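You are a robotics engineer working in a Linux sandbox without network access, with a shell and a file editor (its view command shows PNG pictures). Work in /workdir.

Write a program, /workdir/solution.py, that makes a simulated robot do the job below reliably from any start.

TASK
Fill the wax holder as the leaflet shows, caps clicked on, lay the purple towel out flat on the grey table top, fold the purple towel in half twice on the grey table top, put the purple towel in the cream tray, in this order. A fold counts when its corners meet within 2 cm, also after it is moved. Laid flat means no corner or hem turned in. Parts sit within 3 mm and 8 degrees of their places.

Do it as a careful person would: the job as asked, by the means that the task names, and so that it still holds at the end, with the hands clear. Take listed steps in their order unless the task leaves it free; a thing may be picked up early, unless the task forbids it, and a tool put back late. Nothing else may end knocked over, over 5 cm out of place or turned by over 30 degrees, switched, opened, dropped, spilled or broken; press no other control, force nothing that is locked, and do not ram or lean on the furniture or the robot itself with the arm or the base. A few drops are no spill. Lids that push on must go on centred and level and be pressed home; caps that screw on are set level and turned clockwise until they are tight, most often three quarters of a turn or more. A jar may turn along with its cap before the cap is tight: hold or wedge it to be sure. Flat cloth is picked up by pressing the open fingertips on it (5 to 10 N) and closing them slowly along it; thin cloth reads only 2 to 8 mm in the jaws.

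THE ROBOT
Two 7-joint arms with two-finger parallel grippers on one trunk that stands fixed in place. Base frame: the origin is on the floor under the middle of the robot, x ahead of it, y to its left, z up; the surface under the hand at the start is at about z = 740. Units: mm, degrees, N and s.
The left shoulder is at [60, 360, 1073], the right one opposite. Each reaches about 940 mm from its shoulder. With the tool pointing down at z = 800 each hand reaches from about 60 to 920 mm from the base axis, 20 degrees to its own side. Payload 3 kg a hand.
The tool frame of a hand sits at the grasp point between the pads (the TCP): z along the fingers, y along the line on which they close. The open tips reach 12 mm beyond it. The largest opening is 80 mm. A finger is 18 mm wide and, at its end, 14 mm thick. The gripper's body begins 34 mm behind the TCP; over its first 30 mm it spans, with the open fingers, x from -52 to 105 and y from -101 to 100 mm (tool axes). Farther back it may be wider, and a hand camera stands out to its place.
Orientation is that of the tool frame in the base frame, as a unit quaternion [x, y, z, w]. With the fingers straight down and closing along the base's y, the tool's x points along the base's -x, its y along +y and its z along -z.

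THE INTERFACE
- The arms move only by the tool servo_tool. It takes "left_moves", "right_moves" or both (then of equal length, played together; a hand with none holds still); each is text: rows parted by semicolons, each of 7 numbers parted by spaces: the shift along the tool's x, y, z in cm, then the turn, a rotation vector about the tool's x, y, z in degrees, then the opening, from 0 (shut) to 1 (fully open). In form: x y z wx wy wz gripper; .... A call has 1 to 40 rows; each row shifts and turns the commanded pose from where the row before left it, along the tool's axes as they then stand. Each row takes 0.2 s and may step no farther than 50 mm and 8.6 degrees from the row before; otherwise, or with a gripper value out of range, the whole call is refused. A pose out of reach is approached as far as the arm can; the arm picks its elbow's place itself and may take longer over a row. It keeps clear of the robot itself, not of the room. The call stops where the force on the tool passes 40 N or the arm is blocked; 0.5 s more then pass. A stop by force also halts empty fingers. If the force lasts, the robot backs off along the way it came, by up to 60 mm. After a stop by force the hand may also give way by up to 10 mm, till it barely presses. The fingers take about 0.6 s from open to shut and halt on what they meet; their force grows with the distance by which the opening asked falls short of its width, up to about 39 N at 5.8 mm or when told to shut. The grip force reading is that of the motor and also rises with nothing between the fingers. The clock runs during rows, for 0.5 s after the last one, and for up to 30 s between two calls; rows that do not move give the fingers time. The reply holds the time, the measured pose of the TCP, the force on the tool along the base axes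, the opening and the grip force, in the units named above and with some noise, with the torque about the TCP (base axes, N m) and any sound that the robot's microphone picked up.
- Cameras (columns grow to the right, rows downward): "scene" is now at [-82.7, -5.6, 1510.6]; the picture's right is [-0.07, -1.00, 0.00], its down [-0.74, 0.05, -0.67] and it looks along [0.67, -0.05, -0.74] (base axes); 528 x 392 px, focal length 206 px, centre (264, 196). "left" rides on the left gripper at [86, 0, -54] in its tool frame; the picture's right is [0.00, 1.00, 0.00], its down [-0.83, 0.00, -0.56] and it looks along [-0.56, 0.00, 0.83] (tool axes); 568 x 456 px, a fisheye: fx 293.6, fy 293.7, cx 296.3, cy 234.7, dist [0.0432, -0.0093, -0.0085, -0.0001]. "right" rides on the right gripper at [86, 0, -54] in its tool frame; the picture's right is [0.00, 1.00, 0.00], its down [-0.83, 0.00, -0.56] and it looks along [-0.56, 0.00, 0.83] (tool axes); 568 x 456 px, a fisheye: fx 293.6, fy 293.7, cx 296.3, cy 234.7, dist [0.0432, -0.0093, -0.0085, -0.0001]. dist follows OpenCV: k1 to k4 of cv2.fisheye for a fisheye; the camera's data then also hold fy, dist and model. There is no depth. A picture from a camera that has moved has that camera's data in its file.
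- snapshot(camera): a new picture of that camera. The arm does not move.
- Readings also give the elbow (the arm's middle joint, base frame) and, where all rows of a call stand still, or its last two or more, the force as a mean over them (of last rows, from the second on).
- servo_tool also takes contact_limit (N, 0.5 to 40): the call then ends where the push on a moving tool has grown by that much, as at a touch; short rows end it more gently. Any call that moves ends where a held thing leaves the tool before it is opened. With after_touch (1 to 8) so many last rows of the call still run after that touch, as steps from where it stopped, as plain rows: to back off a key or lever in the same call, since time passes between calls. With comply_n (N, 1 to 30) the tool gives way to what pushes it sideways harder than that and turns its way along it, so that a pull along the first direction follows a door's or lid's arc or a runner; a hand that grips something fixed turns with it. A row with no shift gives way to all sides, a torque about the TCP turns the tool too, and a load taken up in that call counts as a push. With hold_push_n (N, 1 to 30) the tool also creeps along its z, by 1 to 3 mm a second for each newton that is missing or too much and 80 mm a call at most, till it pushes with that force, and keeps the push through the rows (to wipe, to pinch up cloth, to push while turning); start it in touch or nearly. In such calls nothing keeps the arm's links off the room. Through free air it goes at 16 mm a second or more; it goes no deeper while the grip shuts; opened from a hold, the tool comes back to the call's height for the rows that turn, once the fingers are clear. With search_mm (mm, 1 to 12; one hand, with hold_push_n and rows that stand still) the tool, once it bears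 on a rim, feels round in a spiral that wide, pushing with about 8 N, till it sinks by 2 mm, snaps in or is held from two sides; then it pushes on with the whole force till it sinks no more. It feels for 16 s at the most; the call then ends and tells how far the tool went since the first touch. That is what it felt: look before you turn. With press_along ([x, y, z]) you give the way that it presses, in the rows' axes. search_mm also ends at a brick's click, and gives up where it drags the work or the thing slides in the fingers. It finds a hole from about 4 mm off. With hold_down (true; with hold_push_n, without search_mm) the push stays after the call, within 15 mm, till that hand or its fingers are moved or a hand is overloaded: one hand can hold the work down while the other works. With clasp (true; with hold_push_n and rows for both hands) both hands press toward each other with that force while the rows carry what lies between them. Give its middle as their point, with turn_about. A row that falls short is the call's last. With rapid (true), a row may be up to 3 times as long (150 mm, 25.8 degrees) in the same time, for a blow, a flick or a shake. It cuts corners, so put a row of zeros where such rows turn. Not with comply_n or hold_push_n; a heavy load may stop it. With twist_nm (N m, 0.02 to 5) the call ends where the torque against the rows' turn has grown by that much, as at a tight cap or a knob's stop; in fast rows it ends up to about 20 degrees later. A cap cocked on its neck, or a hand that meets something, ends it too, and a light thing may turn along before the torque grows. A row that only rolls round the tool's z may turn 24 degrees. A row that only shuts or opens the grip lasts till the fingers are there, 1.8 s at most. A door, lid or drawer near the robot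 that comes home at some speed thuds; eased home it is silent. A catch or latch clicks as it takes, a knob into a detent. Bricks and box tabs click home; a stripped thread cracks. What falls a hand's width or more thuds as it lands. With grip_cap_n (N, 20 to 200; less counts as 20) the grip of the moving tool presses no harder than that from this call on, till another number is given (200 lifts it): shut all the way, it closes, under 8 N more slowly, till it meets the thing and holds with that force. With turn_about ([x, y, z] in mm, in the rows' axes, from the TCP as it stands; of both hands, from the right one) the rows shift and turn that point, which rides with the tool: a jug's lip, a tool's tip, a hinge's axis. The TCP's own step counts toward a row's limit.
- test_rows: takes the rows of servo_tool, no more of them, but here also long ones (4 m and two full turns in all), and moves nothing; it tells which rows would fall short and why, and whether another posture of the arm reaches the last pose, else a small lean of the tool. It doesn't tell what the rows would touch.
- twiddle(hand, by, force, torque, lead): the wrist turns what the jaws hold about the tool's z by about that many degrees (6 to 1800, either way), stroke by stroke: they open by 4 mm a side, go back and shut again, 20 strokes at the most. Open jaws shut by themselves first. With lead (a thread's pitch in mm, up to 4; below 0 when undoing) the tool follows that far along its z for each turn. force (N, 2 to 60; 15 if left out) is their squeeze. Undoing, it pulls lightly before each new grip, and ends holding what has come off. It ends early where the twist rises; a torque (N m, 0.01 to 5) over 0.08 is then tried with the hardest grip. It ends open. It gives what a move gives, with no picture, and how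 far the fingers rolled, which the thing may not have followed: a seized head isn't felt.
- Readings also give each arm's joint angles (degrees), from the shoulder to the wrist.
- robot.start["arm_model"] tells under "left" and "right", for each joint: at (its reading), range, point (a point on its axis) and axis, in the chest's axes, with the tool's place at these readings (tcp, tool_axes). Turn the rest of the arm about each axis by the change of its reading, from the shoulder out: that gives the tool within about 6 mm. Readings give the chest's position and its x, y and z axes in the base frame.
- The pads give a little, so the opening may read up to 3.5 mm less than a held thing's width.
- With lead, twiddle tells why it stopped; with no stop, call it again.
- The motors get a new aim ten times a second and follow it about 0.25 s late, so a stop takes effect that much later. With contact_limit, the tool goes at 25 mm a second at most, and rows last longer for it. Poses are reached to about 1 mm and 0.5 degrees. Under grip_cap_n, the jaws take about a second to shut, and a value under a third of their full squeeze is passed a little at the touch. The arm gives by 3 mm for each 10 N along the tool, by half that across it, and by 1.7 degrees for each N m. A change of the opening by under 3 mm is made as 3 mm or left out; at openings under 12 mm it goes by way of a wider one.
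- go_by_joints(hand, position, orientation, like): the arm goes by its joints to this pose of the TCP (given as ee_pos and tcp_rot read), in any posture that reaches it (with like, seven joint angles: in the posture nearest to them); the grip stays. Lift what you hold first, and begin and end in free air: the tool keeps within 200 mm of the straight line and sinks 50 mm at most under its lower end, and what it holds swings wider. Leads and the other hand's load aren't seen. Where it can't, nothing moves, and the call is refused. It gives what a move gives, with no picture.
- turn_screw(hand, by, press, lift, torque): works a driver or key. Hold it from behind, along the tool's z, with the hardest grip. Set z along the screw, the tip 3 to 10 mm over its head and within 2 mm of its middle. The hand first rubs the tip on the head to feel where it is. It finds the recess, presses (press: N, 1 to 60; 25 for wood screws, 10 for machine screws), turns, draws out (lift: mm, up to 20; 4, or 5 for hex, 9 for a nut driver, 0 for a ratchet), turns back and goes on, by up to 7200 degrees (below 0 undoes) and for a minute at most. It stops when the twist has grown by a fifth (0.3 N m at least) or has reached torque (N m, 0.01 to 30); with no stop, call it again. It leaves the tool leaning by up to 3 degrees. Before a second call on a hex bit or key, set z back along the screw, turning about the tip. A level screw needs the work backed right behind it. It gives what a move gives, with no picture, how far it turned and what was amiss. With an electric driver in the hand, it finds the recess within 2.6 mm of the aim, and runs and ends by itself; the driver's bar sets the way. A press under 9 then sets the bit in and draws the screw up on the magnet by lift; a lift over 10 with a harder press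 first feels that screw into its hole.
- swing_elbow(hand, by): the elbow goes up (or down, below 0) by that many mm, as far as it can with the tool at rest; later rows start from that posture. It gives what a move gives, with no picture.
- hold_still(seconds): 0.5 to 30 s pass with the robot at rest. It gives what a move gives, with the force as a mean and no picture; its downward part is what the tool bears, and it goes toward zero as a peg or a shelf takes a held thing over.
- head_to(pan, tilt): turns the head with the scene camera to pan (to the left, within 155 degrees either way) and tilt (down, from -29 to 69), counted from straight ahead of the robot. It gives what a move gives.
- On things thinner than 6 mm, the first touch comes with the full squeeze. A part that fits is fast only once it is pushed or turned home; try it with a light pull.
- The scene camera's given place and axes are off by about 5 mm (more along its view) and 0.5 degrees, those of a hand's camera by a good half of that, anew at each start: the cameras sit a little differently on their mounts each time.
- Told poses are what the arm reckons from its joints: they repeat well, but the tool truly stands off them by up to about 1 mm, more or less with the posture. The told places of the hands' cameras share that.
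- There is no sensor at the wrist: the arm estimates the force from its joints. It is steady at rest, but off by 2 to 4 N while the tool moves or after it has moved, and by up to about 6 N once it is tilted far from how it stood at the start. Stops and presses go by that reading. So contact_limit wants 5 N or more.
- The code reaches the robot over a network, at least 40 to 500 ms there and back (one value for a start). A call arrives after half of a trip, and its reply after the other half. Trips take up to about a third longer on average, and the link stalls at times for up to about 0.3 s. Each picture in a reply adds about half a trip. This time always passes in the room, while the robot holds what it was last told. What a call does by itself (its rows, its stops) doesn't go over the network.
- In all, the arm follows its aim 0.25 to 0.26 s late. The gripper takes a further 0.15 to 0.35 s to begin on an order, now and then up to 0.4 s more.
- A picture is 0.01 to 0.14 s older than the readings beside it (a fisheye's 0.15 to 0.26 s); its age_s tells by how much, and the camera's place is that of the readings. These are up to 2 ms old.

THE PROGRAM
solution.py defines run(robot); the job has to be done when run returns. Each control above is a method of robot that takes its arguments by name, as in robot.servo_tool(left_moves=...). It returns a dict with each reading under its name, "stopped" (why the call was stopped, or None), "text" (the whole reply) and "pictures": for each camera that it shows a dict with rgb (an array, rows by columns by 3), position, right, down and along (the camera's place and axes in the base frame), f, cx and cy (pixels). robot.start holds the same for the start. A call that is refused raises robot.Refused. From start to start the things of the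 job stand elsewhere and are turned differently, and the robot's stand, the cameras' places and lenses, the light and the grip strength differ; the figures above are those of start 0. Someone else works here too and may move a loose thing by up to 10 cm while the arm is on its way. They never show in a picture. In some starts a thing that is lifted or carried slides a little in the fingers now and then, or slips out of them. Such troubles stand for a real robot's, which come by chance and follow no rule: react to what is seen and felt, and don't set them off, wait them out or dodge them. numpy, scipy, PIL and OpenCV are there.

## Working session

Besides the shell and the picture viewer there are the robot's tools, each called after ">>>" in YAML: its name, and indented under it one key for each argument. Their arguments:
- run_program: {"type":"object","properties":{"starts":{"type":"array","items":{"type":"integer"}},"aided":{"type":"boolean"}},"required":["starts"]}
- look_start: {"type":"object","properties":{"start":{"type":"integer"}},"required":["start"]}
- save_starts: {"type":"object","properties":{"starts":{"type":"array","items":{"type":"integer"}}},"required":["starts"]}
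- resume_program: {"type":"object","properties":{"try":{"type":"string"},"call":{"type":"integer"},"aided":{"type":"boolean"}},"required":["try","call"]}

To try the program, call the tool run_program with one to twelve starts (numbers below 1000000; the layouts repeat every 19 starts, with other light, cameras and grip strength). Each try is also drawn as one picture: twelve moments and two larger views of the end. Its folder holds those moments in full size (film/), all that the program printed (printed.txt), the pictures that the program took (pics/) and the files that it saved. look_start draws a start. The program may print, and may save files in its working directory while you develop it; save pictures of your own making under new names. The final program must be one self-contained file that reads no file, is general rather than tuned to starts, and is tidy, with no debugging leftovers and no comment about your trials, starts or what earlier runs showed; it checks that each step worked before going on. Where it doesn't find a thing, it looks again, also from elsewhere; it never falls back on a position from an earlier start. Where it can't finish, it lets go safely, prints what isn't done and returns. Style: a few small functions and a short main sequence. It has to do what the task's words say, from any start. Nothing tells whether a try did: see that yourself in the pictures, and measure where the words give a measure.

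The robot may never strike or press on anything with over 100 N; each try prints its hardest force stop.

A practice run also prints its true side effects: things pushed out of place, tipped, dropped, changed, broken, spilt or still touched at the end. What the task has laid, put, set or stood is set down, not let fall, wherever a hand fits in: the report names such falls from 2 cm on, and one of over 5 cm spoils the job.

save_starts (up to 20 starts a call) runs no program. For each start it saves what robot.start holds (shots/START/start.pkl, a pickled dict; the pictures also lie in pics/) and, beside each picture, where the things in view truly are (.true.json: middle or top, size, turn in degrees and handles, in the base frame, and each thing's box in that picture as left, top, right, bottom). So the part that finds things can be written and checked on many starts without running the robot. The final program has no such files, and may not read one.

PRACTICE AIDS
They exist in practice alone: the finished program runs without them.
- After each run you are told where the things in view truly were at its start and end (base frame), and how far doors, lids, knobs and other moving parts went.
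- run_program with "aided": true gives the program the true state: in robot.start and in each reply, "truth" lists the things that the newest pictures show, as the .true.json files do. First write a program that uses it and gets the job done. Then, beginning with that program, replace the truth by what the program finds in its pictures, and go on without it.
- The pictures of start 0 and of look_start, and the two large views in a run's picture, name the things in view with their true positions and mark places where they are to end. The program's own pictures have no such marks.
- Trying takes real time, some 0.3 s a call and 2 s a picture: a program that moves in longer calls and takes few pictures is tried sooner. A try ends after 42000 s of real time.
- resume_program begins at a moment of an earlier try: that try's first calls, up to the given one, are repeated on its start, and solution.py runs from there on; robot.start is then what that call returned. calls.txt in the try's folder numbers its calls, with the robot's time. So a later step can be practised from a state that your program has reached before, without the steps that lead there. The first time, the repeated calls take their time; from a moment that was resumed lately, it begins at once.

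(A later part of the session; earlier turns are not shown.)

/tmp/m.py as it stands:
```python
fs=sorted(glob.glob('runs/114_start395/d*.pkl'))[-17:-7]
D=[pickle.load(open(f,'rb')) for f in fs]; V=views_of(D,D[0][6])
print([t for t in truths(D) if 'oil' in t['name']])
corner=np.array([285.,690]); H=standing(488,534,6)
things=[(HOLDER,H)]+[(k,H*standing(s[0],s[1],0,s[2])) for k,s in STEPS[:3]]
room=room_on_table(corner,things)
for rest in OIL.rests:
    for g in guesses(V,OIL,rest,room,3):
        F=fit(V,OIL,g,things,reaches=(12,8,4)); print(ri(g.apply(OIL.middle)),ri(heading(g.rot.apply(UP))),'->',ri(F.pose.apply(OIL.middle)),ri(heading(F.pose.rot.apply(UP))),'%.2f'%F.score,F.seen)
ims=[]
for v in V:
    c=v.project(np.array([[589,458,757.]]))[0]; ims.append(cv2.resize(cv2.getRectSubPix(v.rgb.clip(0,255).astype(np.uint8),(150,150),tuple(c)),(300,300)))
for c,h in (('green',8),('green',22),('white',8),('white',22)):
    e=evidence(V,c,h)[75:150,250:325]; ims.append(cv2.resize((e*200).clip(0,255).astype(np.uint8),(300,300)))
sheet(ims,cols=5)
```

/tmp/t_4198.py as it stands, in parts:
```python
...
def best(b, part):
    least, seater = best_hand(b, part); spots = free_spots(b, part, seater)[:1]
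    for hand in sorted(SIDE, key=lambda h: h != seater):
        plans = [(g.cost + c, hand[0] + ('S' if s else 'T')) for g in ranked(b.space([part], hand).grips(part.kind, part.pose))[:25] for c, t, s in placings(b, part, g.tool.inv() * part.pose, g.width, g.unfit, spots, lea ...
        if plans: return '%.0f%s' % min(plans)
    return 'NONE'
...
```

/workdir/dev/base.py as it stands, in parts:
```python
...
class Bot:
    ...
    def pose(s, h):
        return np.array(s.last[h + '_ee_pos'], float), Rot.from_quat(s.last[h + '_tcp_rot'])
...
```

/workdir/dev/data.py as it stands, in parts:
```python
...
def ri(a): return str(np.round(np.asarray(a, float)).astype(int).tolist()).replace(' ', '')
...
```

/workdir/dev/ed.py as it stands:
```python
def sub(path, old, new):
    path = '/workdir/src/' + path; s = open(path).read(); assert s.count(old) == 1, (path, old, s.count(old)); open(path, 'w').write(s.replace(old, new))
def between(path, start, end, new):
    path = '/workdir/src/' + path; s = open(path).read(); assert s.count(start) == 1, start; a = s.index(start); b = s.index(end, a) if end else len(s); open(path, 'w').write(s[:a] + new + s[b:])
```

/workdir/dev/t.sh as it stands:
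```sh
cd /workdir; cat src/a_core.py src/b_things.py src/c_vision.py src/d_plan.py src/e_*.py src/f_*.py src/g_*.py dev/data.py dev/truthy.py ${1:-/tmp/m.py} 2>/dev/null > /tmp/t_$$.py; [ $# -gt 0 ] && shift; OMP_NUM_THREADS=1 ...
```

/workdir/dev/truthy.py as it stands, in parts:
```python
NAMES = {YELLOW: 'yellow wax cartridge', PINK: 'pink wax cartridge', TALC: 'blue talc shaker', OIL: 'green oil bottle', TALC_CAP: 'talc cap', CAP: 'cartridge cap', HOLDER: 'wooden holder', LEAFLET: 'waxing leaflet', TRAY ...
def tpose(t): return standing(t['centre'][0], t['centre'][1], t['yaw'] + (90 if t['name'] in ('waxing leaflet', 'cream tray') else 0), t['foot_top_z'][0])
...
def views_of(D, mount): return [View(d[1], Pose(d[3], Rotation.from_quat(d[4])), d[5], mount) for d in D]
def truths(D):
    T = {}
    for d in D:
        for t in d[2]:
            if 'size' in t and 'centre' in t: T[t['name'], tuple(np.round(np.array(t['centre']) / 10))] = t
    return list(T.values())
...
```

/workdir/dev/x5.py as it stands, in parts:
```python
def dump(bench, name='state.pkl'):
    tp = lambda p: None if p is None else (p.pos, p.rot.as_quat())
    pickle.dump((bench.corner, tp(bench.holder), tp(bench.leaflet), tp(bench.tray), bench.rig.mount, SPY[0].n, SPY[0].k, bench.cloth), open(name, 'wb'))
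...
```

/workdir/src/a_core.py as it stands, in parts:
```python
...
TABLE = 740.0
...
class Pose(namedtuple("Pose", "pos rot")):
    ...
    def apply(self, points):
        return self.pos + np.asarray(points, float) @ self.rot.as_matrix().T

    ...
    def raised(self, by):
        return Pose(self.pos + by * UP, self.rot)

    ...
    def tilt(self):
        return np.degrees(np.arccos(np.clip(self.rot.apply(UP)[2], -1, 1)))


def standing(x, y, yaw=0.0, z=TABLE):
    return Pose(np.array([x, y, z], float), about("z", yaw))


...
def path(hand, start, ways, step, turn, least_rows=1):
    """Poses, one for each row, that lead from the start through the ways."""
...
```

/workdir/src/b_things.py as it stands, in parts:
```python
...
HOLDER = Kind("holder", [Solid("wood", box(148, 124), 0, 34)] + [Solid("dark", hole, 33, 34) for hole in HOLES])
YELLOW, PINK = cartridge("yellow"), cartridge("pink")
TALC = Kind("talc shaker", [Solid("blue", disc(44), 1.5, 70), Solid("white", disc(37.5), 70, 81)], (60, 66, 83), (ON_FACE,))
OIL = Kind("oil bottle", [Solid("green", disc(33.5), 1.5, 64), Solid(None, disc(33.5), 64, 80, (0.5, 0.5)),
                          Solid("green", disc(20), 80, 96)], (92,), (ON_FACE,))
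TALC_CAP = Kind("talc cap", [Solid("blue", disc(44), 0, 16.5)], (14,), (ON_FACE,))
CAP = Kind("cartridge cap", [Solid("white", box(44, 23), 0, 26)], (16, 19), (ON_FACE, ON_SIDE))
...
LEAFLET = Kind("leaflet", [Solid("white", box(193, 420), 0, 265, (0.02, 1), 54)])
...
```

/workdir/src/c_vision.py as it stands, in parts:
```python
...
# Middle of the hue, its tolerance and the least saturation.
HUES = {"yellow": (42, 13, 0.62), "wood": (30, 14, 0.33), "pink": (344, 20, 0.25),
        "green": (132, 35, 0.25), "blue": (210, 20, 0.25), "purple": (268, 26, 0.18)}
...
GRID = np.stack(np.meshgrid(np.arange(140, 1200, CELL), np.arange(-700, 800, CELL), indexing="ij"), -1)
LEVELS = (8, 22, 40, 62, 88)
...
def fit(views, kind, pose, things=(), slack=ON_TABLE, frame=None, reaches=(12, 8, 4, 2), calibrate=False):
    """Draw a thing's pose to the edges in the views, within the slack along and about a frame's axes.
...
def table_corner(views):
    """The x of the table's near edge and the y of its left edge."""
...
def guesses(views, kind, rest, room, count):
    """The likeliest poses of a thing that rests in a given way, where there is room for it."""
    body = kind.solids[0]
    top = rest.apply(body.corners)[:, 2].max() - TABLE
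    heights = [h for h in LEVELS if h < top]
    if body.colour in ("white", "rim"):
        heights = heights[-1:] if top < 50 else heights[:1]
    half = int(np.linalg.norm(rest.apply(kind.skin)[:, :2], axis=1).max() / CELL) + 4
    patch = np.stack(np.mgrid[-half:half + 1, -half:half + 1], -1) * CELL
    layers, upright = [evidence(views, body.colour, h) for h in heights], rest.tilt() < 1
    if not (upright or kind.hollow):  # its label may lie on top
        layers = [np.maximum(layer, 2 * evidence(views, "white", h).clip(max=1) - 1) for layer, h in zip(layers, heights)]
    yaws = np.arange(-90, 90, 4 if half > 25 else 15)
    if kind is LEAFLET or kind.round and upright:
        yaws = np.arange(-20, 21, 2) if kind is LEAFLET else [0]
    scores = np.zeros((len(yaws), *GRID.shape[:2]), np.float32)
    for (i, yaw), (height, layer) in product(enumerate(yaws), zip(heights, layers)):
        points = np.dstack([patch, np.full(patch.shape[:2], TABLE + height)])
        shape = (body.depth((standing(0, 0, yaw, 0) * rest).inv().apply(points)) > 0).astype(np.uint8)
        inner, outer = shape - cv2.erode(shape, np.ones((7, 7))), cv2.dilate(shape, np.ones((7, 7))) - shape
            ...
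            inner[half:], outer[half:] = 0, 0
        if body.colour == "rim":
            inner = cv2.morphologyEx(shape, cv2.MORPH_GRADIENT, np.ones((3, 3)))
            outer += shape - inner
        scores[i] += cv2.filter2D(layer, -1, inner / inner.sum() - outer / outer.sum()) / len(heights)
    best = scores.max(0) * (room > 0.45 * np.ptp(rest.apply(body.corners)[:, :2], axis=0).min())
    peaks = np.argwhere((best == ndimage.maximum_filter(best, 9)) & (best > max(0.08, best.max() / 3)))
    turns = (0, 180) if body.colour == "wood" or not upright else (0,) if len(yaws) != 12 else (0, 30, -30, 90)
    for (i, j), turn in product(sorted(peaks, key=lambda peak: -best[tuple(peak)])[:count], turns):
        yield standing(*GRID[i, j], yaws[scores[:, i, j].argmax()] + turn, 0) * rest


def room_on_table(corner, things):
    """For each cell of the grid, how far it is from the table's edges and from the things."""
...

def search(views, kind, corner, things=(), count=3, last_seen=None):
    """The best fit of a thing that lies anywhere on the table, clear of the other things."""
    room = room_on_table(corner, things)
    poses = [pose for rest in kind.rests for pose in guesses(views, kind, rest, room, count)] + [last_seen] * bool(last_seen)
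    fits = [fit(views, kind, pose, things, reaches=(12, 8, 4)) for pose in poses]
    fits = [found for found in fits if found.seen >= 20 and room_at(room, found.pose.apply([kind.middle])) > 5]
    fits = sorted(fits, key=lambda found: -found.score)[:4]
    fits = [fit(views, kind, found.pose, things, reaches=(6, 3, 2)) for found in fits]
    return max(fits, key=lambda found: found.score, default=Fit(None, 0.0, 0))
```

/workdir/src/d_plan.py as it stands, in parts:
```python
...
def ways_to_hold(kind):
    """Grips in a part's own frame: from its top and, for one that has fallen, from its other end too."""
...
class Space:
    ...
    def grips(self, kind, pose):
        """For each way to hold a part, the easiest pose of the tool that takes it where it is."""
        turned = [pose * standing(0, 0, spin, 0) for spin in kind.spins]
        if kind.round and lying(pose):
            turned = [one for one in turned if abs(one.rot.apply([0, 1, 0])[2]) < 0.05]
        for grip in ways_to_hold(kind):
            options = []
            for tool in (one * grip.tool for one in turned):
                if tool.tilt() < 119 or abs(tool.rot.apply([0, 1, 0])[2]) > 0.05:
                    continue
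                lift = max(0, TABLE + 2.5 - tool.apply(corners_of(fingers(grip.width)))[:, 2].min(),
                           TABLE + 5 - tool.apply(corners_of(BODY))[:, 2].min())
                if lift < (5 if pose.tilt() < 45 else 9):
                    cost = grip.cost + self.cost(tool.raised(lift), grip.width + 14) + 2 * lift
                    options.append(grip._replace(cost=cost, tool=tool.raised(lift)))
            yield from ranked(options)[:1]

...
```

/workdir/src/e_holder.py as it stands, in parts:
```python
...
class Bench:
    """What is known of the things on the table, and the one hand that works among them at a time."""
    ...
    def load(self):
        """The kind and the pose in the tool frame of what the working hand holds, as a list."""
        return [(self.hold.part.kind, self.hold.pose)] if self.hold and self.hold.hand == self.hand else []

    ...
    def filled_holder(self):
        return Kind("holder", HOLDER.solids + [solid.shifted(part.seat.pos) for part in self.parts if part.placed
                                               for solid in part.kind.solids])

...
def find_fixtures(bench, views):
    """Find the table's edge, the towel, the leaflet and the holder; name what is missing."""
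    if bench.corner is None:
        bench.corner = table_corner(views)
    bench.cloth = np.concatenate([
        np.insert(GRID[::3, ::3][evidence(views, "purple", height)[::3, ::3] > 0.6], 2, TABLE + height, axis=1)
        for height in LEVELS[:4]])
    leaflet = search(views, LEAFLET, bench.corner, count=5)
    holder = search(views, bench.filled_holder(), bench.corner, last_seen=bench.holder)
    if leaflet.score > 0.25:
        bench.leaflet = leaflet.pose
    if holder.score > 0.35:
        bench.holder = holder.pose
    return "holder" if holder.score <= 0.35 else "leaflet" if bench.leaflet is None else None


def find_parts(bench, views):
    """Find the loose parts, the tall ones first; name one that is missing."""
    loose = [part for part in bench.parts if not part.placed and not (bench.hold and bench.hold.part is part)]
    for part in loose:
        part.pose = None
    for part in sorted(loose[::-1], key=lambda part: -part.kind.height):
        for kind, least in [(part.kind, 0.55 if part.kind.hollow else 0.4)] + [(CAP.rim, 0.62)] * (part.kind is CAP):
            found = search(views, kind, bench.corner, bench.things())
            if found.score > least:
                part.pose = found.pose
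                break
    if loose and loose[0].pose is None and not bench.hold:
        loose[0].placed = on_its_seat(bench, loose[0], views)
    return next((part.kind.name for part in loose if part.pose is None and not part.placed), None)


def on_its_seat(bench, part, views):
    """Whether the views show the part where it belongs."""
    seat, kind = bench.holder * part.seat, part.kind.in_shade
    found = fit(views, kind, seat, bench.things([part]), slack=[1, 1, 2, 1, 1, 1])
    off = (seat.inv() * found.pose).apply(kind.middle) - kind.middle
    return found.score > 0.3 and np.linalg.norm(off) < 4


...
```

```bash
cd /workdir && ls dev; sh dev/t.sh; grep -n "search\|look d" runs/114_start395/log.txt | head -40; du -sh runs; df -h . | tail -1
```

```text
a.png
att.py
b.png
b.sh
base.py
cc.py
cl.py
cyc.py
data.py
drop.py
dry.py
e1.py
e10.py
e11.py
e12.py
e13.py
e14.py
e15.py
e16.py
e17.py
e18.py
e2.py
e3.py
e4.py
e5.py
e6.py
e7.py
e8.py
e9.py
ed.py
f1d.py
f1e.py
f1s.py
f2e.py
fallen.py
fl.py
folds.pkl
geo.py
hook.py
last.py
layouts.py
lg.sh
m1.py
m2.py
m3.py
m4.py
m5.py
main1.py
main2.py
ov.sh
own.py
p1.py
p2.py
p3.py
p4.py
p5.py
pk.py
run1.py
sc0.png
sc10.png
sheet.py
show.py
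sq.py
t.sh
tc.pkl
tc.py
tc2.py
tc3.py
tips.py
top.py
tr.py
trs.py
truthy.py
tw.py
v1.py
v2.py
v3.py
v4.py
x1.py
x10.py
x11.py
x12.py
x13.py
x14.py
x15.py
x16.py
x17.py
x18.py
x19.py
x2.py
x20.py
x21.py
x22.py
x23.py
x24.py
x25.py
x3.py
x4.py
x5.py
x6.py
x7.py
x8.py
x9.py
zoom.py
[{'name': 'green oil bottle', 'centre': [589.0, 458.0, 757.0], 'size': [34.0, 34.0, 96.0], 'yaw': -65.0, 'tilt': 90, 'foot_top_z': [733.0, 781.0]}]
[560,444,788] 0 -> [561,444,788] 0 0.19 679
[616,468,788] 0 -> [614,471,788] 0 0.15 661
[800,28,788] 0 -> [808,28,788] 0 0.07 617
[547,436,756] -150 -> [535,432,756] -155 0.30 688
[573,452,756] 30 -> [569,448,756] 25 0.31 663
[607,464,756] -150 -> [611,470,756] -145 0.18 671
[633,480,756] 30 -> [641,482,756] 26 0.14 643
[444,129,756] -90 -> [444,129,756] -90 0.00 608
[444,159,756] 90 -> [444,159,756] 90 0.00 657
6:   # look d001
10:   # look d002
14:   # look d003
18:   # look d004
19:   # search 0.7s leaflet [876.8,128.4,740.0] y-4 t0 sc 0.82
20:   # search 1.9s holder [492.1,531.5,740.0] y5 t0 sc 0.82
24:   # look d005
28:   # look d006
33:   # search 8.3s pink cartridge [708.0,175.6,740.0] y-56 t0 sc 0.77
34:   # search 4.0s yellow cartridge [601.1,152.9,740.0] y93 t0 sc 0.55
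35:   # search 1.1s oil bottle [731.3,297.3,740.0] y-44 t0 sc 0.53
36:   # search 1.8s talc shaker [507.1,292.9,740.0] y-1 t0 sc 0.74
37:   # search 2.0s cartridge cap [447.5,147.1,740.0] y-69 t0 sc 0.99
38:   # search 3.1s cartridge cap [724.5,392.7,740.0] y7 t0 sc 0.96
39:   # search 1.6s talc cap [371.6,169.9,740.0] y4 t0 sc 0.96
45:   # look d007
49:   # look d008
53:   # look d009
63:   # look d010
67:   # look d011
76:   # look d012
83:   # look d013
91:   # look d014
97:   # look d015
107:   # look d016
117:   # look d017
124:   # look d018
132:   # look d019
138:   # look d020
148:   # look d021
158:   # look d022
165:   # look d023
173:   # look d024
179:   # look d025
189:   # look d026
199:   # look d027
206:   # look d028
217:   # look d029
221:   # look d030
225:   # look d031
11G	runs
/dev/vda        252G   13G   69G  16% /
```

```bash
cd /workdir && cat > dev/groups.py <<'E'
import re, os
G=[]
for f in sorted(glob.glob('runs/*/log.txt')):
    run=f.split('/')[1]
    if int(run[:3])<40: continue
    looks=[]; first=True; cur=None
    for l in open(f):
        m=re.match(r'\s+# look d(\d+)',l)
        if m: looks.append(int(m[1])); continue
        if l.startswith('   # search') and 'leaflet' in l:
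            n=[k for k in (10,8,7,5,4) if k<=len(looks)]
            cur=None
            if n: cur=dict(run=run,ds=looks[-n[0]:],first=first,found=[]); G.append(cur)
            first=False; looks=[]
        elif l.startswith('   # search') and cur is not None: cur['found'].append(l.strip()[9:]); looks=[]
        elif l.startswith('   # '): looks=[]
out=[]
for g in G:
    try: D=[pickle.load(open('runs/%s/d%03d.pkl'%(g['run'],k),'rb')) for k in g['ds']]
    except Exception: continue
    if any(d[0]!='left' for d in D): continue
    g['T']=truths(D)
    if not g['T']: continue
    if g['first']:
        try: g['mount']=[m for m in (pickle.load(open('runs/%s/d%03d.pkl'%(g['run'],k),'rb')) for k in range(10,18) if os.path.exists('runs/%s/d%03d.pkl'%(g['run'],k))) if m[0]=='left'][0][6]
        except Exception: g['mount']=D[0][6]
    else: g['mount']=D[0][6]
    out.append(g)
pickle.dump(out,open('dev/groups.pkl','wb'))
print(len(G),len(out),sum(g['first'] for g in out))
seen=set()
for i,g in enumerate(out):
    for t in g['T']:
        if t.get('tilt',0)>12 and t['name'] in [NAMES[k] for k in (YELLOW,PINK,OIL,TALC,CAP,TALC_CAP)]:
            key=(g['run'],t['name'],tuple(np.round(np.array(t['centre'])/10)))
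            if key not in seen: print(i,g['run'],len(g['ds']),t['name'],ri(t['centre']),t['yaw'],t['tilt'])
            seen.add(key)
E
sh dev/t.sh dev/groups.py
```

```text
305 301 74
20 057_start192 4 green oil bottle [498,330,1047] 96.0 70
20 057_start192 4 green oil bottle [679,379,1042] 97.0 65
20 057_start192 4 green oil bottle [680,241,1045] 6.0 70
20 057_start192 4 green oil bottle [743,308,1050] -75.0 75
21 057_start192 4 green oil bottle [680,242,1047] 6.0 70
24 057_start192 4 green oil bottle [496,330,1043] 95.0 66
24 057_start192 4 green oil bottle [746,307,1043] -75.0 65
25 057_start192 4 green oil bottle [455,275,757] 153.0 90
27 073_start157 8 yellow wax cartridge [682,428,762] 176.0 90
27 073_start157 8 pink wax cartridge [738,61,751] -91.0 90
27 073_start157 8 green oil bottle [419,-54,757] 25.0 90
27 073_start157 8 cartridge cap [684,280,751] -66.0 90
27 073_start157 8 talc cap [798,463,749] -118.0 180
28 073_start157 8 pink wax cartridge [740,159,751] -91.0 90
29 073_start157 8 pink wax cartridge [582,163,751] -91.0 90
31 073_start157 8 pink wax cartridge [617,357,751] 141.0 90
32 073_start157 8 pink wax cartridge [679,434,751] 141.0 90
33 073_start157 8 pink wax cartridge [654,440,762] 167.0 90
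34 073_start157 8 green oil bottle [380,34,757] 25.0 90
35 073_start157 8 green oil bottle [497,330,1048] 88.0 75
35 073_start157 8 green oil bottle [678,380,1043] 88.0 70
35 073_start157 8 green oil bottle [679,243,1048] -2.0 75
35 073_start157 8 green oil bottle [744,307,1051] -81.0 80
35 073_start157 8 green oil bottle [559,562,1047] -2.0 75
35 073_start157 8 green oil bottle [462,141,1049] 58.0 75
35 073_start157 8 green oil bottle [605,1,1044] 57.0 70
35 073_start157 8 green oil bottle [763,164,1037] 66.0 60
37 073_start157 8 talc cap [617,442,749] -114.0 180
38 073_start157 8 talc cap [606,443,749] -86.0 180
39 073_start157 8 talc cap [602,446,749] -29.0 180
40 073_start157 8 talc cap [509,457,749] -24.0 180
41 073_start157 8 talc cap [669,453,762] -135.0 90
48 074_start216 8 blue talc shaker [574,233,762] 168.0 90
57 079_start234 8 pink wax cartridge [525,372,762] -164.0 90
62 079_start234 8 green oil bottle [707,166,757] 91.0 90
82 080_start234 8 blue talc shaker [706,-31,762] -63.0 90
84 080_start234 8 blue talc shaker [621,-77,762] -63.0 90
86 080_start234 8 green oil bottle [533,361,757] -128.0 90
92 080_start240 8 pink wax cartridge [828,322,762] 149.0 90
93 080_start240 8 pink wax cartridge [805,419,762] 149.0 90
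94 080_start240 8 pink wax cartridge [721,471,762] 149.0 90
95 080_start240 8 cartridge cap [691,452,751] -81.0 90
96 080_start240 4 cartridge cap [630,418,751] 45.0 90
97 080_start240 4 cartridge cap [620,429,751] 45.0 90
117 083_start257 8 yellow wax cartridge [697,101,762] -65.0 90
118 083_start257 8 yellow wax cartridge [681,137,762] -65.0 90
119 083_start257 8 pink wax cartridge [589,338,751] 3.0 90
120 083_start257 8 pink wax cartridge [582,498,751] 3.0 90
125 083_start258 8 cartridge cap [648,488,751] -87.0 90
126 083_start258 8 cartridge cap [647,560,751] -85.0 90
147 102_start329 10 yellow wax cartridge [331,829,11] -126.0 90
147 102_start329 10 pink wax cartridge [169,1179,11] 61.0 90
150 102_start338 10 pink wax cartridge [674,278,762] 127.0 90
151 102_start338 10 pink wax cartridge [596,217,762] 128.0 90
152 102_start338 10 pink wax cartridge [636,212,762] 128.0 90
153 102_start338 10 blue talc shaker [704,615,762] -128.0 90
154 102_start338 4 blue talc shaker [545,312,762] -45.0 90
155 102_start338 10 green oil bottle [565,336,757] -137.0 90
156 102_start338 4 green oil bottle [559,300,757] -135.0 90
157 102_start338 4 talc cap [552,304,749] 54.0 180
158 102_start338 4 talc cap [555,305,749] 61.0 180
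159 102_start338 4 talc cap [531,287,749] 137.0 180
160 102_start338 4 talc cap [516,285,749] -171.0 180
161 102_start338 4 talc cap [587,286,749] -143.0 180
162 102_start338 10 talc cap [332,180,749] -111.0 180
163 102_start338 4 talc cap [538,265,749] 112.0 180
164 102_start338 4 talc cap [596,281,749] -178.0 180
165 102_start338 4 talc cap [575,281,749] -151.0 180
166 102_start338 10 talc cap [737,195,749] -90.0 180
167 102_start338 4 talc cap [541,267,749] 30.0 180
168 102_start338 4 talc cap [568,322,762] 42.0 90
169 104_start338 4 talc cap [555,305,749] 61.0 180
170 104_start338 10 talc cap [538,330,1056] 123.0 168
170 104_start338 10 talc cap [718,379,1055] 123.0 172
170 104_start338 10 talc cap [680,202,1056] 33.0 167
170 104_start338 10 talc cap [703,300,1056] -48.0 162
170 104_start338 10 talc cap [562,522,1056] 32.0 167
170 104_start338 10 talc cap [498,121,1056] 92.0 167
170 104_start338 10 talc cap [639,-19,1055] 93.0 172
170 104_start338 10 talc cap [798,150,1055] 103.0 177
170 104_start338 10 talc cap [487,534,970] 113.0 174
172 104_start338 4 talc cap [526,277,749] 173.0 180
173 104_start338 10 talc cap [358,308,749] 2.0 180
174 104_start338 4 talc cap [524,289,749] 143.0 180
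175 104_start338 4 talc cap [524,271,762] 44.0 90
180 105_start308 10 blue talc shaker [810,20,762] -130.0 90
181 105_start308 4 blue talc shaker [538,82,762] 90.0 90
186 105_start324 10 green oil bottle [742,571,757] 119.0 90
187 105_start324 10 green oil bottle [768,585,757] 124.0 90
188 105_start324 4 green oil bottle [585,602,757] 179.0 90
189 105_start324 10 green oil bottle [546,659,757] -157.0 90
210 110_start359 10 cartridge cap [585,575,751] 167.0 90
221 112_start363 10 cartridge cap [340,265,866] -101.0 16
250 112_start372 10 pink wax cartridge [642,298,762] -101.0 90
251 112_start372 10 pink wax cartridge [732,168,762] -101.0 90
253 112_start372 4 cartridge cap [699,601,751] -135.0 90
254 112_start372 4 cartridge cap [740,243,751] -180.0 90
261 114_start383 10 pink wax cartridge [638,428,751] 81.0 90
262 114_start383 10 pink wax cartridge [540,444,751] 81.0 90
263 114_start383 4 pink wax cartridge [530,602,751] 135.0 90
266 114_start388 10 green oil bottle [663,421,757] -49.0 90
275 114_start388 4 green oil bottle [675,508,757] -136.0 90
278 114_start389 10 pink wax cartridge [746,335,751] 174.0 90
279 114_start389 10 pink wax cartridge [783,331,751] 174.0 90
285 114_start392 10 pink wax cartridge [429,148,796] 86.0 90
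292 114_start395 10 green oil bottle [589,458,757] -65.0 90
```

```bash
cd /workdir && grep -n "oil bottle" runs/114_start388/log.txt | cut -c1-170 | head -70
```

```text
35:   # search 2.5s oil bottle [786.5,474.9,740.0] y-34 t0 sc 0.63
197:   # choose_grip 6.7s oil bottle c0 [786.5,474.9,832.0] y146 t180 side 0
202:   # fit oil bottle -> [786.3,475.1,740.0] y-34 t0 d[-0.2,0.2,0.0] sc 0.60 n96
203:   # fit oil bottle -> [786.3,475.1,740.0] y-34 t0 d[-0.2,0.2,0.0] sc 0.60 n96
209:   # fit oil bottle -> [786.4,475.0,740.1] y-33 t0 d[0.3,0.1,0.1] sc 0.40 n93
258:   # search 1.6s oil bottle [649.6,409.9,756.4] y131 t90 sc 0.41
264:   # choose_grip 7.7s oil bottle c69 [718.8,470.5,757.2] y-139 t155 side 0
269:   # fit oil bottle -> [650.1,409.5,756.4] y131 t90 d[0.6,-0.4,0.0] sc 0.35 n88
270:   # fit oil bottle -> [650.1,409.5,756.4] y131 t90 d[0.6,-0.4,0.0] sc 0.35 n88
274:   # pick_up RAISED Surprise('the oil bottle is not in the jaws')
319:   # search 1.3s oil bottle [649.7,409.9,756.4] y131 t90 sc 0.42
325:   # choose_grip 6.5s oil bottle c97 [718.8,470.6,757.2] y41 t155 side 0
330:   # fit oil bottle -> [648.6,410.4,756.4] y130 t90 d[-1.1,0.5,0.0] sc 0.32 n96
331:   # fit oil bottle -> [648.6,410.4,756.4] y130 t90 d[-1.1,0.5,0.0] sc 0.32 n96
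335:   # pick_up RAISED Surprise('the oil bottle is not in the jaws')
378:   # search 1.4s oil bottle [649.6,409.9,756.4] y131 t90 sc 0.41
384:   # choose_grip 7.0s oil bottle c69 [718.7,470.6,757.2] y-139 t155 side 0
389:   # fit oil bottle -> [650.5,410.0,756.4] y131 t90 d[0.8,0.2,0.0] sc 0.36 n88
390:   # fit oil bottle -> [650.5,410.0,756.4] y131 t90 d[0.8,0.2,0.0] sc 0.36 n88
394:   # pick_up RAISED Surprise('the oil bottle is not in the jaws')
439:   # search 1.3s oil bottle [649.5,410.0,756.4] y131 t90 sc 0.41
445:   # choose_grip 7.0s oil bottle c97 [719.0,470.4,757.2] y41 t155 side 0
450:   # fit oil bottle -> [648.8,410.2,756.4] y130 t90 d[-0.7,0.2,0.0] sc 0.35 n96
451:   # fit oil bottle -> [648.8,410.2,756.4] y130 t90 d[-0.7,0.2,0.0] sc 0.35 n96
455:   # pick_up RAISED Surprise('the oil bottle is not in the jaws')
498:   # search 1.3s oil bottle [649.6,409.9,756.4] y131 t90 sc 0.41
504:   # choose_grip 7.0s oil bottle c69 [718.9,470.4,757.2] y-139 t155 side 0
509:   # fit oil bottle -> [650.2,410.1,756.4] y131 t90 d[0.7,0.2,0.0] sc 0.36 n88
510:   # fit oil bottle -> [650.2,410.1,756.4] y131 t90 d[0.7,0.2,0.0] sc 0.36 n88
514:   # pick_up RAISED Surprise('the oil bottle is not in the jaws')
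559:   # search 1.3s oil bottle [649.5,409.9,756.4] y131 t90 sc 0.41
565:   # choose_grip 6.8s oil bottle c97 [718.8,470.4,757.2] y41 t155 side 0
570:   # fit oil bottle -> [648.6,410.5,756.4] y130 t90 d[-0.9,0.6,0.0] sc 0.33 n96
571:   # fit oil bottle -> [648.6,410.5,756.4] y130 t90 d[-0.9,0.6,0.0] sc 0.33 n96
575:   # pick_up RAISED Surprise('the oil bottle is not in the jaws')
618:   # search 1.4s oil bottle [649.6,409.8,756.4] y131 t90 sc 0.43
624:   # choose_grip 6.9s oil bottle c72 [682.0,438.3,757.2] y41 t155 side 0
629:   # fit oil bottle -> [647.6,408.1,756.4] y131 t90 d[-2.0,-1.7,0.0] sc 0.29 n90
630:   # fit oil bottle -> [647.6,408.1,756.4] y131 t90 d[-2.0,-1.7,0.0] sc 0.29 n90
631:   # pick_up RAISED Surprise('the oil bottle is not where it was')
676:   # search 1.2s oil bottle [649.7,409.9,756.4] y131 t90 sc 0.42
682:   # choose_grip 6.0s oil bottle c89 [682.2,438.4,756.4] y41 t175 side 0
687:   # fit oil bottle -> [648.2,408.8,756.4] y131 t90 d[-1.5,-1.2,0.0] sc 0.29 n92
688:   # fit oil bottle -> [648.2,408.8,756.4] y131 t90 d[-1.5,-1.2,0.0] sc 0.29 n92
689:   # pick_up RAISED Surprise('the oil bottle is not where it was')
732:   # search 1.4s oil bottle [649.8,410.0,756.4] y131 t90 sc 0.41
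738:   # choose_grip 6.7s oil bottle c94 [682.2,438.6,756.4] y-139 t175 side 0
743:   # fit oil bottle -> [649.0,408.6,756.4] y131 t90 d[-0.8,-1.4,0.0] sc 0.35 n85
744:   # fit oil bottle -> [649.0,408.6,756.4] y131 t90 d[-0.8,-1.4,0.0] sc 0.35 n85
750:   # fit oil bottle -> [648.9,408.9,756.5] y131 t90 d[-0.1,0.3,0.1] sc 0.19 n72
782:   # search 0.6s oil bottle [708.7,472.9,756.4] y-136 t90 sc 0.66
791:   # choose_grip 9.4s oil bottle c96 [644.5,538.9,757.2] y134 t155 side 0
796:   # fit oil bottle -> [709.7,472.4,756.4] y-136 t90 d[1.0,-0.5,0.0] sc 0.53 n96
797:   # fit oil bottle -> [709.7,472.4,756.4] y-136 t90 d[1.0,-0.5,0.0] sc 0.53 n96
803:   # fit oil bottle -> [709.4,472.5,757.0] y-136 t90 d[-0.2,0.1,0.6] sc 0.59 n58
827:   # fit oil bottle -> [667.4,283.2,746.9] y163 t0 d[0.6,0.3,0.9] sc 0.43 n72
```

```bash
cd /workdir && cp -r src bak/src_114 && PYTHONPATH=dev python3 - <<'E'
from ed import *
sub('c_vision.py','''    top = rest.apply(body.corners)[:, 2].max() - TABLE
    heights = [h for h in LEVELS if h < top]
    if body.colour in ("white", "rim"):
        heights = heights[-1:] if top < 50 else heights[:1]''','''    foot, top = np.percentile(rest.apply(body.corners)[:, 2] - TABLE, [0, 100])
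    heights = [h for h in LEVELS if foot < h < top]
    if body.colour in ("white", "rim"):
        heights = heights[-1:] if top - foot < 50 else heights[:1]''')
sub('c_vision.py','''    if not (upright or kind.hollow):  # its label may lie on top
''','''    labelled = not (upright or kind.hollow)  # its label may lie on top and blur where it ends
    if labelled:
''')
sub('c_vision.py','''    for (i, j), turn in product(sorted(peaks, key=lambda peak: -best[tuple(peak)])[:count], turns):
        yield standing(*GRID[i, j], yaws[scores[:, i, j].argmax()] + turn, 0) * rest
''','''    peaks = sorted(peaks, key=lambda peak: -best[tuple(peak)])[:count]
    for (i, j), turn, along in product(peaks, turns, (-18, 0, 18) if labelled else (0,)):
        yield standing(*GRID[i, j], yaws[scores[:, i, j].argmax()] + turn, 0) * rest * standing(0, 0, 0, along)
''')
sub('c_vision.py','''def search(views, kind, corner, things=(), count=3, last_seen=None):
    """The best fit of a thing that lies anywhere on the table, clear of the other things."""
    room = room_on_table(corner, things)
    poses = [pose for rest in kind.rests for pose in guesses(views, kind, rest, room, count)] + [last_seen] * bool(last_seen)
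''','''def search(views, kind, room, things=(), level=0, count=3, last_seen=None):
    """The best fit of a thing that rests at a level above the table, anywhere that there is room for it."""
    poses = [pose for rest in kind.rests for pose in guesses(views, kind, rest.raised(level), room, count)]
    poses += [last_seen] * bool(last_seen)
''')
sub('e_holder.py','''    leaflet = search(views, LEAFLET, bench.corner, count=5)
    holder = search(views, bench.filled_holder(), bench.corner, last_seen=bench.holder)
    if leaflet.score > 0.25:
        bench.leaflet = leaflet.pose
    if holder.score > 0.35:
        bench.holder = holder.pose
    return "holder" if holder.score <= 0.35 else "leaflet" if bench.leaflet is None else None
''','''    room = room_on_table(bench.corner, [])
    leaflet = search(views, LEAFLET, room, count=5)
    holder = search(views, bench.filled_holder(), room, last_seen=bench.holder)
    if leaflet.score > 0.25:
        bench.leaflet = leaflet.pose
    if holder.score > 0.28:
        bench.holder = holder.pose
    return "holder" if holder.score <= 0.28 else "leaflet" if bench.leaflet is None else None


def find_part(bench, views, part, room, level=0):
    for kind, least in [(part.kind, 0.55 if part.kind.hollow else 0.4)] + [(CAP.rim, 0.62)] * (part.kind is CAP):
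        found = search(views, kind, room, bench.things(), level)
        if found.score > least:
            return found.pose
''')
sub('e_holder.py','''        for kind, least in [(part.kind, 0.55 if part.kind.hollow else 0.4)] + [(CAP.rim, 0.62)] * (part.kind is CAP):
            found = search(views, kind, bench.corner, bench.things())
            if found.score > least:
                part.pose = found.pose
                break
    if loose and loose[0].pose is None and not bench.hold:
        loose[0].placed = on_its_seat(bench, loose[0], views)
''','''        part.pose = find_part(bench, views, part, room_on_table(bench.corner, bench.things()))
    if loose and loose[0].pose is None and not bench.hold:
        loose[0].placed = on_its_seat(bench, loose[0], views)
        if not loose[0].placed:
            on_holder = room_on_table(bench.corner, [(HOLDER, bench.holder)]) == 0
            room = on_holder * room_on_table(bench.corner, bench.things([HOLDER]))
            loose[0].pose = find_part(bench, views, loose[0], room, HOLDER.height)
''')
sub('e_holder.py','''"""Find the loose parts, the tall ones first; name one that is missing."""''','''"""Find the loose parts, the tall ones first; name one that is missing. The next one may have fallen on the holder."""''')
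sub('d_plan.py','''        for grip in ways_to_hold(kind):
            options = []''','''        floor = pose.apply(kind.skin)[:, 2].min()
        floor = TABLE if floor < TABLE + 10 else floor + 1
        for grip in ways_to_hold(kind):
            options = []''')
sub('d_plan.py','''lift = max(0, TABLE + 2.5 - tool''','''lift = max(0, floor + 2.5 - tool''')
E
cat > dev/reg.py <<'E'
G=pickle.load(open('dev/groups.pkl','rb'))
def bench_of(g):
    D=[pickle.load(open('runs/%s/d%03d.pkl'%(g['run'],k),'rb')) for k in g['ds']]; V=views_of(D,g['mount'].copy())
    b=Bench(None); T=g['T']
    h=[t for t in T if t['name']=='wooden holder'][0]; b.holder=tpose(h)
    V0=views_of([pickle.load(open('runs/%s/d%03d.pkl'%(g['run'],k),'rb')) for k in (1,2,3,4)],g['mount'].copy()) if not g['first'] else V
    b.corner=table_corner(V0)
    for hp in (b.holder, b.holder*standing(0,0,90,0), b.holder*standing(0,0,180,0), b.holder*standing(0,0,270,0)):
        pl=[any(t['name']==NAMES[p.kind] and np.linalg.norm((hp*p.seat).apply(p.kind.middle)-t['centre'])<7 for t in T) for p in b.parts]
        if any(pl):
            b.holder=hp
            for p,q in zip(b.parts,pl): p.placed=q
    return b,V
def check(i):
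    import time
    g=G[i]; b,V=bench_of(g); t0=time.time()
    if any(t['centre'][2]>900 and t['name'] in NAMES.values() for t in g['T']): return
    sc={}
    global search
    s0=search
    def s1(views,kind,*a,**k):
        r=s0(views,kind,*a,**k); sc[id(r.pose)]=r.score; sc.setdefault(kind.name,[]).append(round(r.score,2)); return r
    search=s1
    m=find_fixtures(b,V) or find_parts(b,V); search=s0
    s='%d %s n%d %.0fs miss=%s H%.2f'%(i,g['run'],len(V),time.time()-t0,m,sc['holder'][0])
    for p in b.parts:
        if p.placed: continue
        if p.pose is None: s+=' | %s NONE %s'%(p.kind.name[:6],ri(100*np.array(sc.get(p.kind.name,[])))); continue
        c=p.pose.apply(p.kind.middle); e=min([np.linalg.norm(c-t['centre']) for t in g['T'] if t['name']==NAMES[p.kind]],default=-1)
        s+=' | %s%s %.2f%s'%(p.kind.name[:6],'~' if p.pose.tilt()>20 else '',sc[id(p.pose)],' ERR%.0f'%e if e>4 else '')
    print(s,flush=True); return b,V
E
cat dev/reg.py > /tmp/m.py; echo "for i in (292,266,285,286,62,86,155,186,189,48,57,117,278): check(i)" >> /tmp/m.py; time sh dev/t.sh
```

```text
292 114_start395 n10 13s miss=None H0.65 | oil bo~ 0.66 | talc c 0.93 | cartri 0.95 | cartri 0.97
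266 114_start388 n10 14s miss=None H0.65 | oil bo~ 0.66 | talc c 0.94 | cartri 0.95 | cartri 0.97
285 114_start392 n10 19s miss=None H0.69 | pink c~ 0.75 | talc s 0.69 | oil bo 0.61 | talc c 0.94 | cartri 0.95 | cartri 0.97
286 114_start392 n7 15s miss=None H0.70 | pink c~ 0.76 | talc s 0.71 | oil bo 0.65 | talc c 0.94 | cartri 0.94 | cartri 0.96
62 079_start234 n8 10s miss=None H0.61 | oil bo~ 0.68 | talc c 0.95 | cartri 0.98 | cartri 0.98
86 080_start234 n8 10s miss=None H0.66 | oil bo~ 0.68 | talc c 0.95 | cartri 0.98 | cartri 0.98
155 102_start338 n10 12s miss=None H0.69 | oil bo~ 0.68 | talc c 0.92 | cartri 0.96 | cartri 0.97
186 105_start324 n10 12s miss=None H0.68 | oil bo~ 0.72 | talc c 0.96 | cartri 0.97 | cartri 0.98
189 105_start324 n10 12s miss=None H0.68 | oil bo~ 0.69 | talc c 0.97 | cartri 0.97 | cartri 0.97
48 074_start216 n8 11s miss=None H0.74 | talc s~ 0.87 | oil bo 0.60 | talc c 0.97 | cartri 0.96 | cartri 0.98
57 079_start234 n8 14s miss=None H0.83 | pink c~ 0.81 | talc s 0.75 | oil bo 0.61 | talc c 0.95 | cartri 0.97 | cartri 0.97
117 083_start257 n8 16s miss=None H0.94 | yellow~ 0.62 | pink c 0.71 | talc s 0.72 | oil bo 0.56 | talc c 0.97 | cartri 0.93 | cartri 0.95
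278 114_start389 n10 17s miss=None H0.82 | pink c~ 0.85 | talc s 0.74 | oil bo 0.59 | talc c 0.94 | cartri 0.95 | cartri 0.95
real	2m59.957s
user	3m0.721s
sys	0m1.353s
```

```bash
cd /workdir && cat dev/reg.py > /tmp/m.py; cat >> /tmp/m.py <<'E'
VAR=[(42,13,.62),(42,11,.45),(42,12,.5),(43,12,.45),(42,13,.55)]
R=[];C=[];S=[]
for g in G:
    if not g['first']: continue
    ty=[t for t in g['T'] if t['name']==NAMES[YELLOW]][0]
    D=[pickle.load(open('runs/%s/d%03d.pkl'%(g['run'],k),'rb')) for k in g['ds']]
    r=[]
    for v in VAR:
        HUES['yellow']=v; V=views_of(D,g['mount'].copy()); F=fit(V,YELLOW,tpose(ty),reaches=(8,4,2)); r.append((F.score,np.linalg.norm(F.pose.pos-tpose(ty).pos)))
    R.append(r)
    # close views
    for f in sorted(glob.glob('runs/%s/d0[0-5][0-9].pkl'%g['run']))[9:]:
        d=pickle.load(open(f,'rb')); t=[t for t in d[2] if t['name']==NAMES[YELLOW] and 'centre' in t]
        if not t or t[0].get('tilt',0)>3 or np.linalg.norm(d[3][:2]-t[0]['centre'][:2])>30 or d[3][2]>1000 or t[0]['centre'][2]>815: continue
        T=[(k,tpose(u)) for k in (HOLDER,PINK,TALC,OIL,CAP) for u in d[2] if u['name']==NAMES[k] and 'centre' in u]
        r=[]
        for v in VAR:
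            HUES['yellow']=v; V=views_of([d],d[6]); F=fit(V,YELLOW,tpose(t[0]),T,[5,5,0,0,0,5],reaches=(8,4,2)); r.append((F.score,np.linalg.norm(F.pose.pos-tpose(t[0]).pos)))
        (C if t[0]['centre'][2]<803 else S).append(r)
for n,A in (('survey',R),('close',C),('seated',S)):
    A=np.array(A); print(n,len(A))
    for i,v in enumerate(VAR): print('  ',v,np.percentile(A[:,i,0],[0,5,25,50]).round(2),np.percentile(A[:,i,1],[50,90,100]).round(1))
E
time sh dev/t.sh
```

```text
survey 74
   (42, 13, 0.62) [0.09 0.36 0.42 0.48] [1.  2.3 8.3]
   (42, 11, 0.45) [0.1  0.55 0.63 0.65] [ 0.8  1.8 10.4]
   (42, 12, 0.5) [0.09 0.52 0.59 0.61] [0.8 1.9 9.4]
   (43, 12, 0.45) [0.1  0.54 0.62 0.65] [ 0.8  1.8 10.3]
   (42, 13, 0.55) [0.09 0.46 0.53 0.57] [0.9 2.  9.3]
close 148
   (42, 13, 0.62) [0.49 0.53 0.57 0.6 ] [1.1 1.8 3.1]
   (42, 11, 0.45) [0.55 0.58 0.61 0.67] [0.7 1.3 2.5]
   (42, 12, 0.5) [0.54 0.57 0.6  0.65] [0.8 1.4 2.6]
   (43, 12, 0.45) [0.54 0.57 0.61 0.67] [0.7 1.3 2.5]
   (42, 13, 0.55) [0.53 0.55 0.59 0.63] [0.9 1.5 2.8]
seated 185
   (42, 13, 0.62) [0.41 0.57 0.64 0.69] [0.7 1.3 1.8]
   (42, 11, 0.45) [0.42 0.63 0.71 0.75] [0.7 1.3 1.8]
   (42, 12, 0.5) [0.42 0.61 0.69 0.73] [0.7 1.2 1.9]
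   (43, 12, 0.45) [0.42 0.63 0.71 0.75] [0.7 1.3 1.8]
   (42, 13, 0.55) [0.42 0.59 0.66 0.7 ] [0.7 1.3 1.9]
real	3m52.986s
user	3m41.915s
sys	0m4.061s
```

```bash
cd /workdir && sed -i 's/"yellow": (42, 13, 0.62)/"yellow": (42, 11, 0.45)/' src/c_vision.py && cat dev/reg.py > /tmp/m.py; cat >> /tmp/m.py <<'E'
I=[i for i,g in enumerate(G) if g['first']][-44:]
for i in I[int(sys.argv[1])::2]: check(i)
E
(sh dev/t.sh /tmp/m.py 0 > /tmp/o0 2>&1 &  sh dev/t.sh /tmp/m.py 1 > /tmp/o1 2>&1; wait); cat /tmp/o0 /tmp/o1 | sort -n | sed 's/miss=None//; s/start//'
```

```text
123 083_258 n4 12s  H0.96 | yellow 0.63 | pink c 0.75 | talc s 0.77 | oil bo 0.65 | talc c 0.96 | cartri 0.97 | cartri 0.98
135 097_230 n4 11s  H0.96 | yellow 0.69 | pink c 0.76 | talc s 0.79 | oil bo 0.73 | talc c 0.96 | cartri 0.96 | cartri 0.98
137 097_249 n4 10s  H0.93 | yellow 0.55 | pink c 0.75 | talc s 0.77 | oil bo 0.60 | talc c 0.94 | cartri 0.94 | cartri 0.98
139 097_258 n4 12s  H0.97 | yellow 0.63 | pink c 0.75 | talc s 0.78 | oil bo 0.65 | talc c 0.96 | cartri 0.97 | cartri 0.98
142 097_259 n4 11s  H0.94 | yellow 0.64 | pink c 0.71 | talc s 0.65 | oil bo 0.57 | talc c 0.93 | cartri 0.97 | cartri 0.98
145 102_329 n4 11s  H0.94 | yellow 0.63 | pink c 0.70 | talc s 0.77 | oil bo 0.60 | talc c 0.95 | cartri 0.97 | cartri 0.99
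149 102_338 n4 11s  H0.97 | yellow 0.64 | pink c 0.73 | talc s 0.74 | oil bo 0.52 | talc c 0.94 | cartri 0.97 | cartri 0.98
169 104_338 n4 6s  H0.70 | talc c 0.74 | cartri 0.98 | cartri 0.98
176 105_307 n4 11s  H0.98 | yellow 0.63 | pink c 0.75 | talc s 0.72 | oil bo 0.63 | talc c 0.95 | cartri 0.96 | cartri 0.98
177 105_308 n4 12s  H0.95 | yellow 0.63 | pink c 0.79 | talc s 0.73 | oil bo 0.56 | talc c 0.97 | cartri 0.98 | cartri 0.98
182 105_309 n4 11s  H0.91 | yellow 0.62 | pink c 0.69 | talc s 0.78 | oil bo 0.60 | talc c 0.97 | cartri 0.96 | cartri 0.97
183 105_323 n4 11s  H0.95 | yellow 0.74 | pink c 0.75 | talc s 0.68 | oil bo 0.53 | talc c 0.94 | cartri 0.99 | cartri 0.99
185 105_324 n4 12s  H0.95 | yellow 0.74 | pink c 0.75 | talc s 0.75 | oil bo 0.64 | talc c 0.93 | cartri 0.98 | cartri 0.99
190 105_329 n4 12s  H0.94 | yellow 0.62 | pink c 0.70 | talc s 0.76 | oil bo 0.60 | talc c 0.95 | cartri 0.97 | cartri 0.99
195 110_350 n4 11s  H0.94 | yellow 0.70 | pink c 0.69 | talc s 0.63 | oil bo 0.63 | talc c 0.97 | cartri 0.97 | cartri 0.98
197 110_351 n4 10s  H0.97 | yellow 0.64 | pink c 0.77 | talc s 0.70 | oil bo 0.56 | talc c 0.95 | cartri 0.95 | cartri 0.99
199 110_352 n4 11s miss=yellow cartridge H0.38 | yellow NONE [27,0] | pink c NONE [30] | talc s NONE [36] | oil bo NONE [30] | talc c NONE [44] | cartri NONE [60,54] | cartri 0.60 ERR732
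202 110_353 n4 11s  H0.97 | yellow 0.64 | pink c 0.74 | talc s 0.78 | oil bo 0.66 | talc c 0.96 | cartri 0.97 | cartri 0.97
205 110_355 n4 11s  H0.95 | yellow 0.61 | pink c 0.69 | talc s 0.78 | oil bo 0.53 | talc c 0.96 | cartri 0.96 | cartri 0.97
207 110_358 n4 11s miss=talc cap H0.89 | yellow 0.63 | pink c 0.70 | talc s 0.41 ERR98 | oil bo 0.56 | talc c NONE [47] | cartri 0.91 | cartri 0.99
209 110_359 n4 11s miss=talc shaker H0.97 | yellow 0.71 | pink c 0.74 | talc s NONE [36] | oil bo 0.65 | talc c 0.91 | cartri 0.99 | cartri 0.99
213 110_360 n4 11s  H0.94 | yellow 0.62 | pink c 0.81 | talc s 0.60 | oil bo 0.54 | talc c 0.97 | cartri 0.95 | cartri 0.98
216 112_362 n4 11s  H0.94 | yellow 0.73 | pink c 0.74 | talc s 0.76 | oil bo 0.65 | talc c 0.94 | cartri 0.98 | cartri 0.99
219 112_363 n4 11s  H0.93 | yellow 0.65 | pink c 0.66 | talc s 0.78 | oil bo 0.65 | talc c 0.95 | cartri 0.96 | cartri 0.97
232 112_365 n4 11s  H0.95 | yellow 0.62 | pink c 0.77 | talc s 0.75 | oil bo 0.55 | talc c 0.97 | cartri 0.97 | cartri 0.99
235 112_366 n4 11s  H0.91 | yellow 0.67 | pink c 0.72 | talc s 0.79 | oil bo 0.64 | talc c 0.96 | cartri 0.98 | cartri 0.99
237 112_367 n4 11s  H0.93 | yellow 0.65 | pink c 0.70 | talc s 0.78 | oil bo 0.61 | talc c 0.95 | cartri 0.98 | cartri 0.99
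242 112_368 n4 12s  H0.93 | yellow 0.66 | pink c 0.72 | talc s 0.67 | oil bo 0.60 | talc c 0.97 | cartri 0.96 | cartri 0.98
245 112_369 n4 11s  H0.95 | yellow 0.71 | pink c 0.68 | talc s 0.65 | oil bo 0.63 | talc c 0.96 | cartri 0.97 | cartri 0.98
247 112_371 n4 12s  H0.93 | yellow 0.62 | pink c 0.71 | talc s 0.74 | oil bo 0.54 | talc c 0.96 | cartri 0.98 | cartri 0.99
249 112_372 n4 11s  H0.97 | yellow 0.65 | pink c 0.76 | talc s 0.78 | oil bo 0.66 | talc c 0.95 | cartri 0.97 | cartri 0.98
256 112_379 n4 11s  H0.96 | yellow 0.73 | pink c 0.82 | talc s 0.65 | oil bo 0.54 | talc c 0.96 | cartri 0.98 | cartri 0.98
257 114_380 n4 11s  H0.94 | yellow 0.68 | pink c 0.75 | talc s 0.68 | oil bo 0.54 | talc c 0.96 | cartri 0.99 | cartri 0.99
259 114_382 n4 10s  H0.96 | yellow 0.73 | pink c 0.78 | talc s 0.80 | oil bo 0.74 | talc c 0.95 | cartri 0.98 | cartri 0.99
260 114_383 n4 11s  H0.98 | yellow 0.63 | pink c 0.73 | talc s 0.69 | oil bo 0.64 | talc c 0.95 | cartri 0.98 | cartri 0.98
265 114_388 n4 10s  H0.95 | yellow 0.64 | pink c 0.69 | talc s 0.69 | oil bo 0.63 | talc c 0.95 | cartri 0.98 | cartri 0.98
277 114_389 n4 10s  H0.97 | yellow 0.61 | pink c 0.76 | talc s 0.67 | oil bo 0.56 | talc c 0.91 | cartri 0.95 | cartri 0.99
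283 114_392 n4 11s  H0.94 | yellow 0.64 | pink c 0.73 | talc s 0.62 | oil bo 0.58 | talc c 0.94 | cartri 0.98 | cartri 0.99
287 114_393 n4 11s  H0.96 | yellow 0.65 | pink c 0.70 | talc s 0.77 | oil bo 0.53 | talc c 0.94 | cartri 0.98 | cartri 0.98
290 114_394 n4 11s  H0.95 | yellow 0.68 | pink c 0.70 | talc s 0.79 | oil bo 0.57 | talc c 0.97 | cartri 0.97 | cartri 0.98
291 114_395 n4 11s  H0.95 | yellow 0.65 | pink c 0.77 | talc s 0.74 | oil bo 0.53 | talc c 0.96 | cartri 0.96 | cartri 0.99
294 114_396 n4 11s  H0.91 | yellow 0.66 | pink c 0.76 | talc s 0.66 | oil bo 0.59 | talc c 0.95 | cartri 0.98 | cartri 0.99
296 114_397 n4 11s miss=talc shaker H0.95 | yellow 0.58 | pink c 0.73 | talc s NONE [40] | oil bo 0.65 | talc c 0.95 | cartri 0.99 | cartri 0.99
299 114_401 n4 10s  H0.96 | yellow 0.71 | pink c 0.78 | talc s 0.79 | oil bo~ 0.83 ERR113 | talc c 0.93 | cartri 0.97 | cartri 0.98
```

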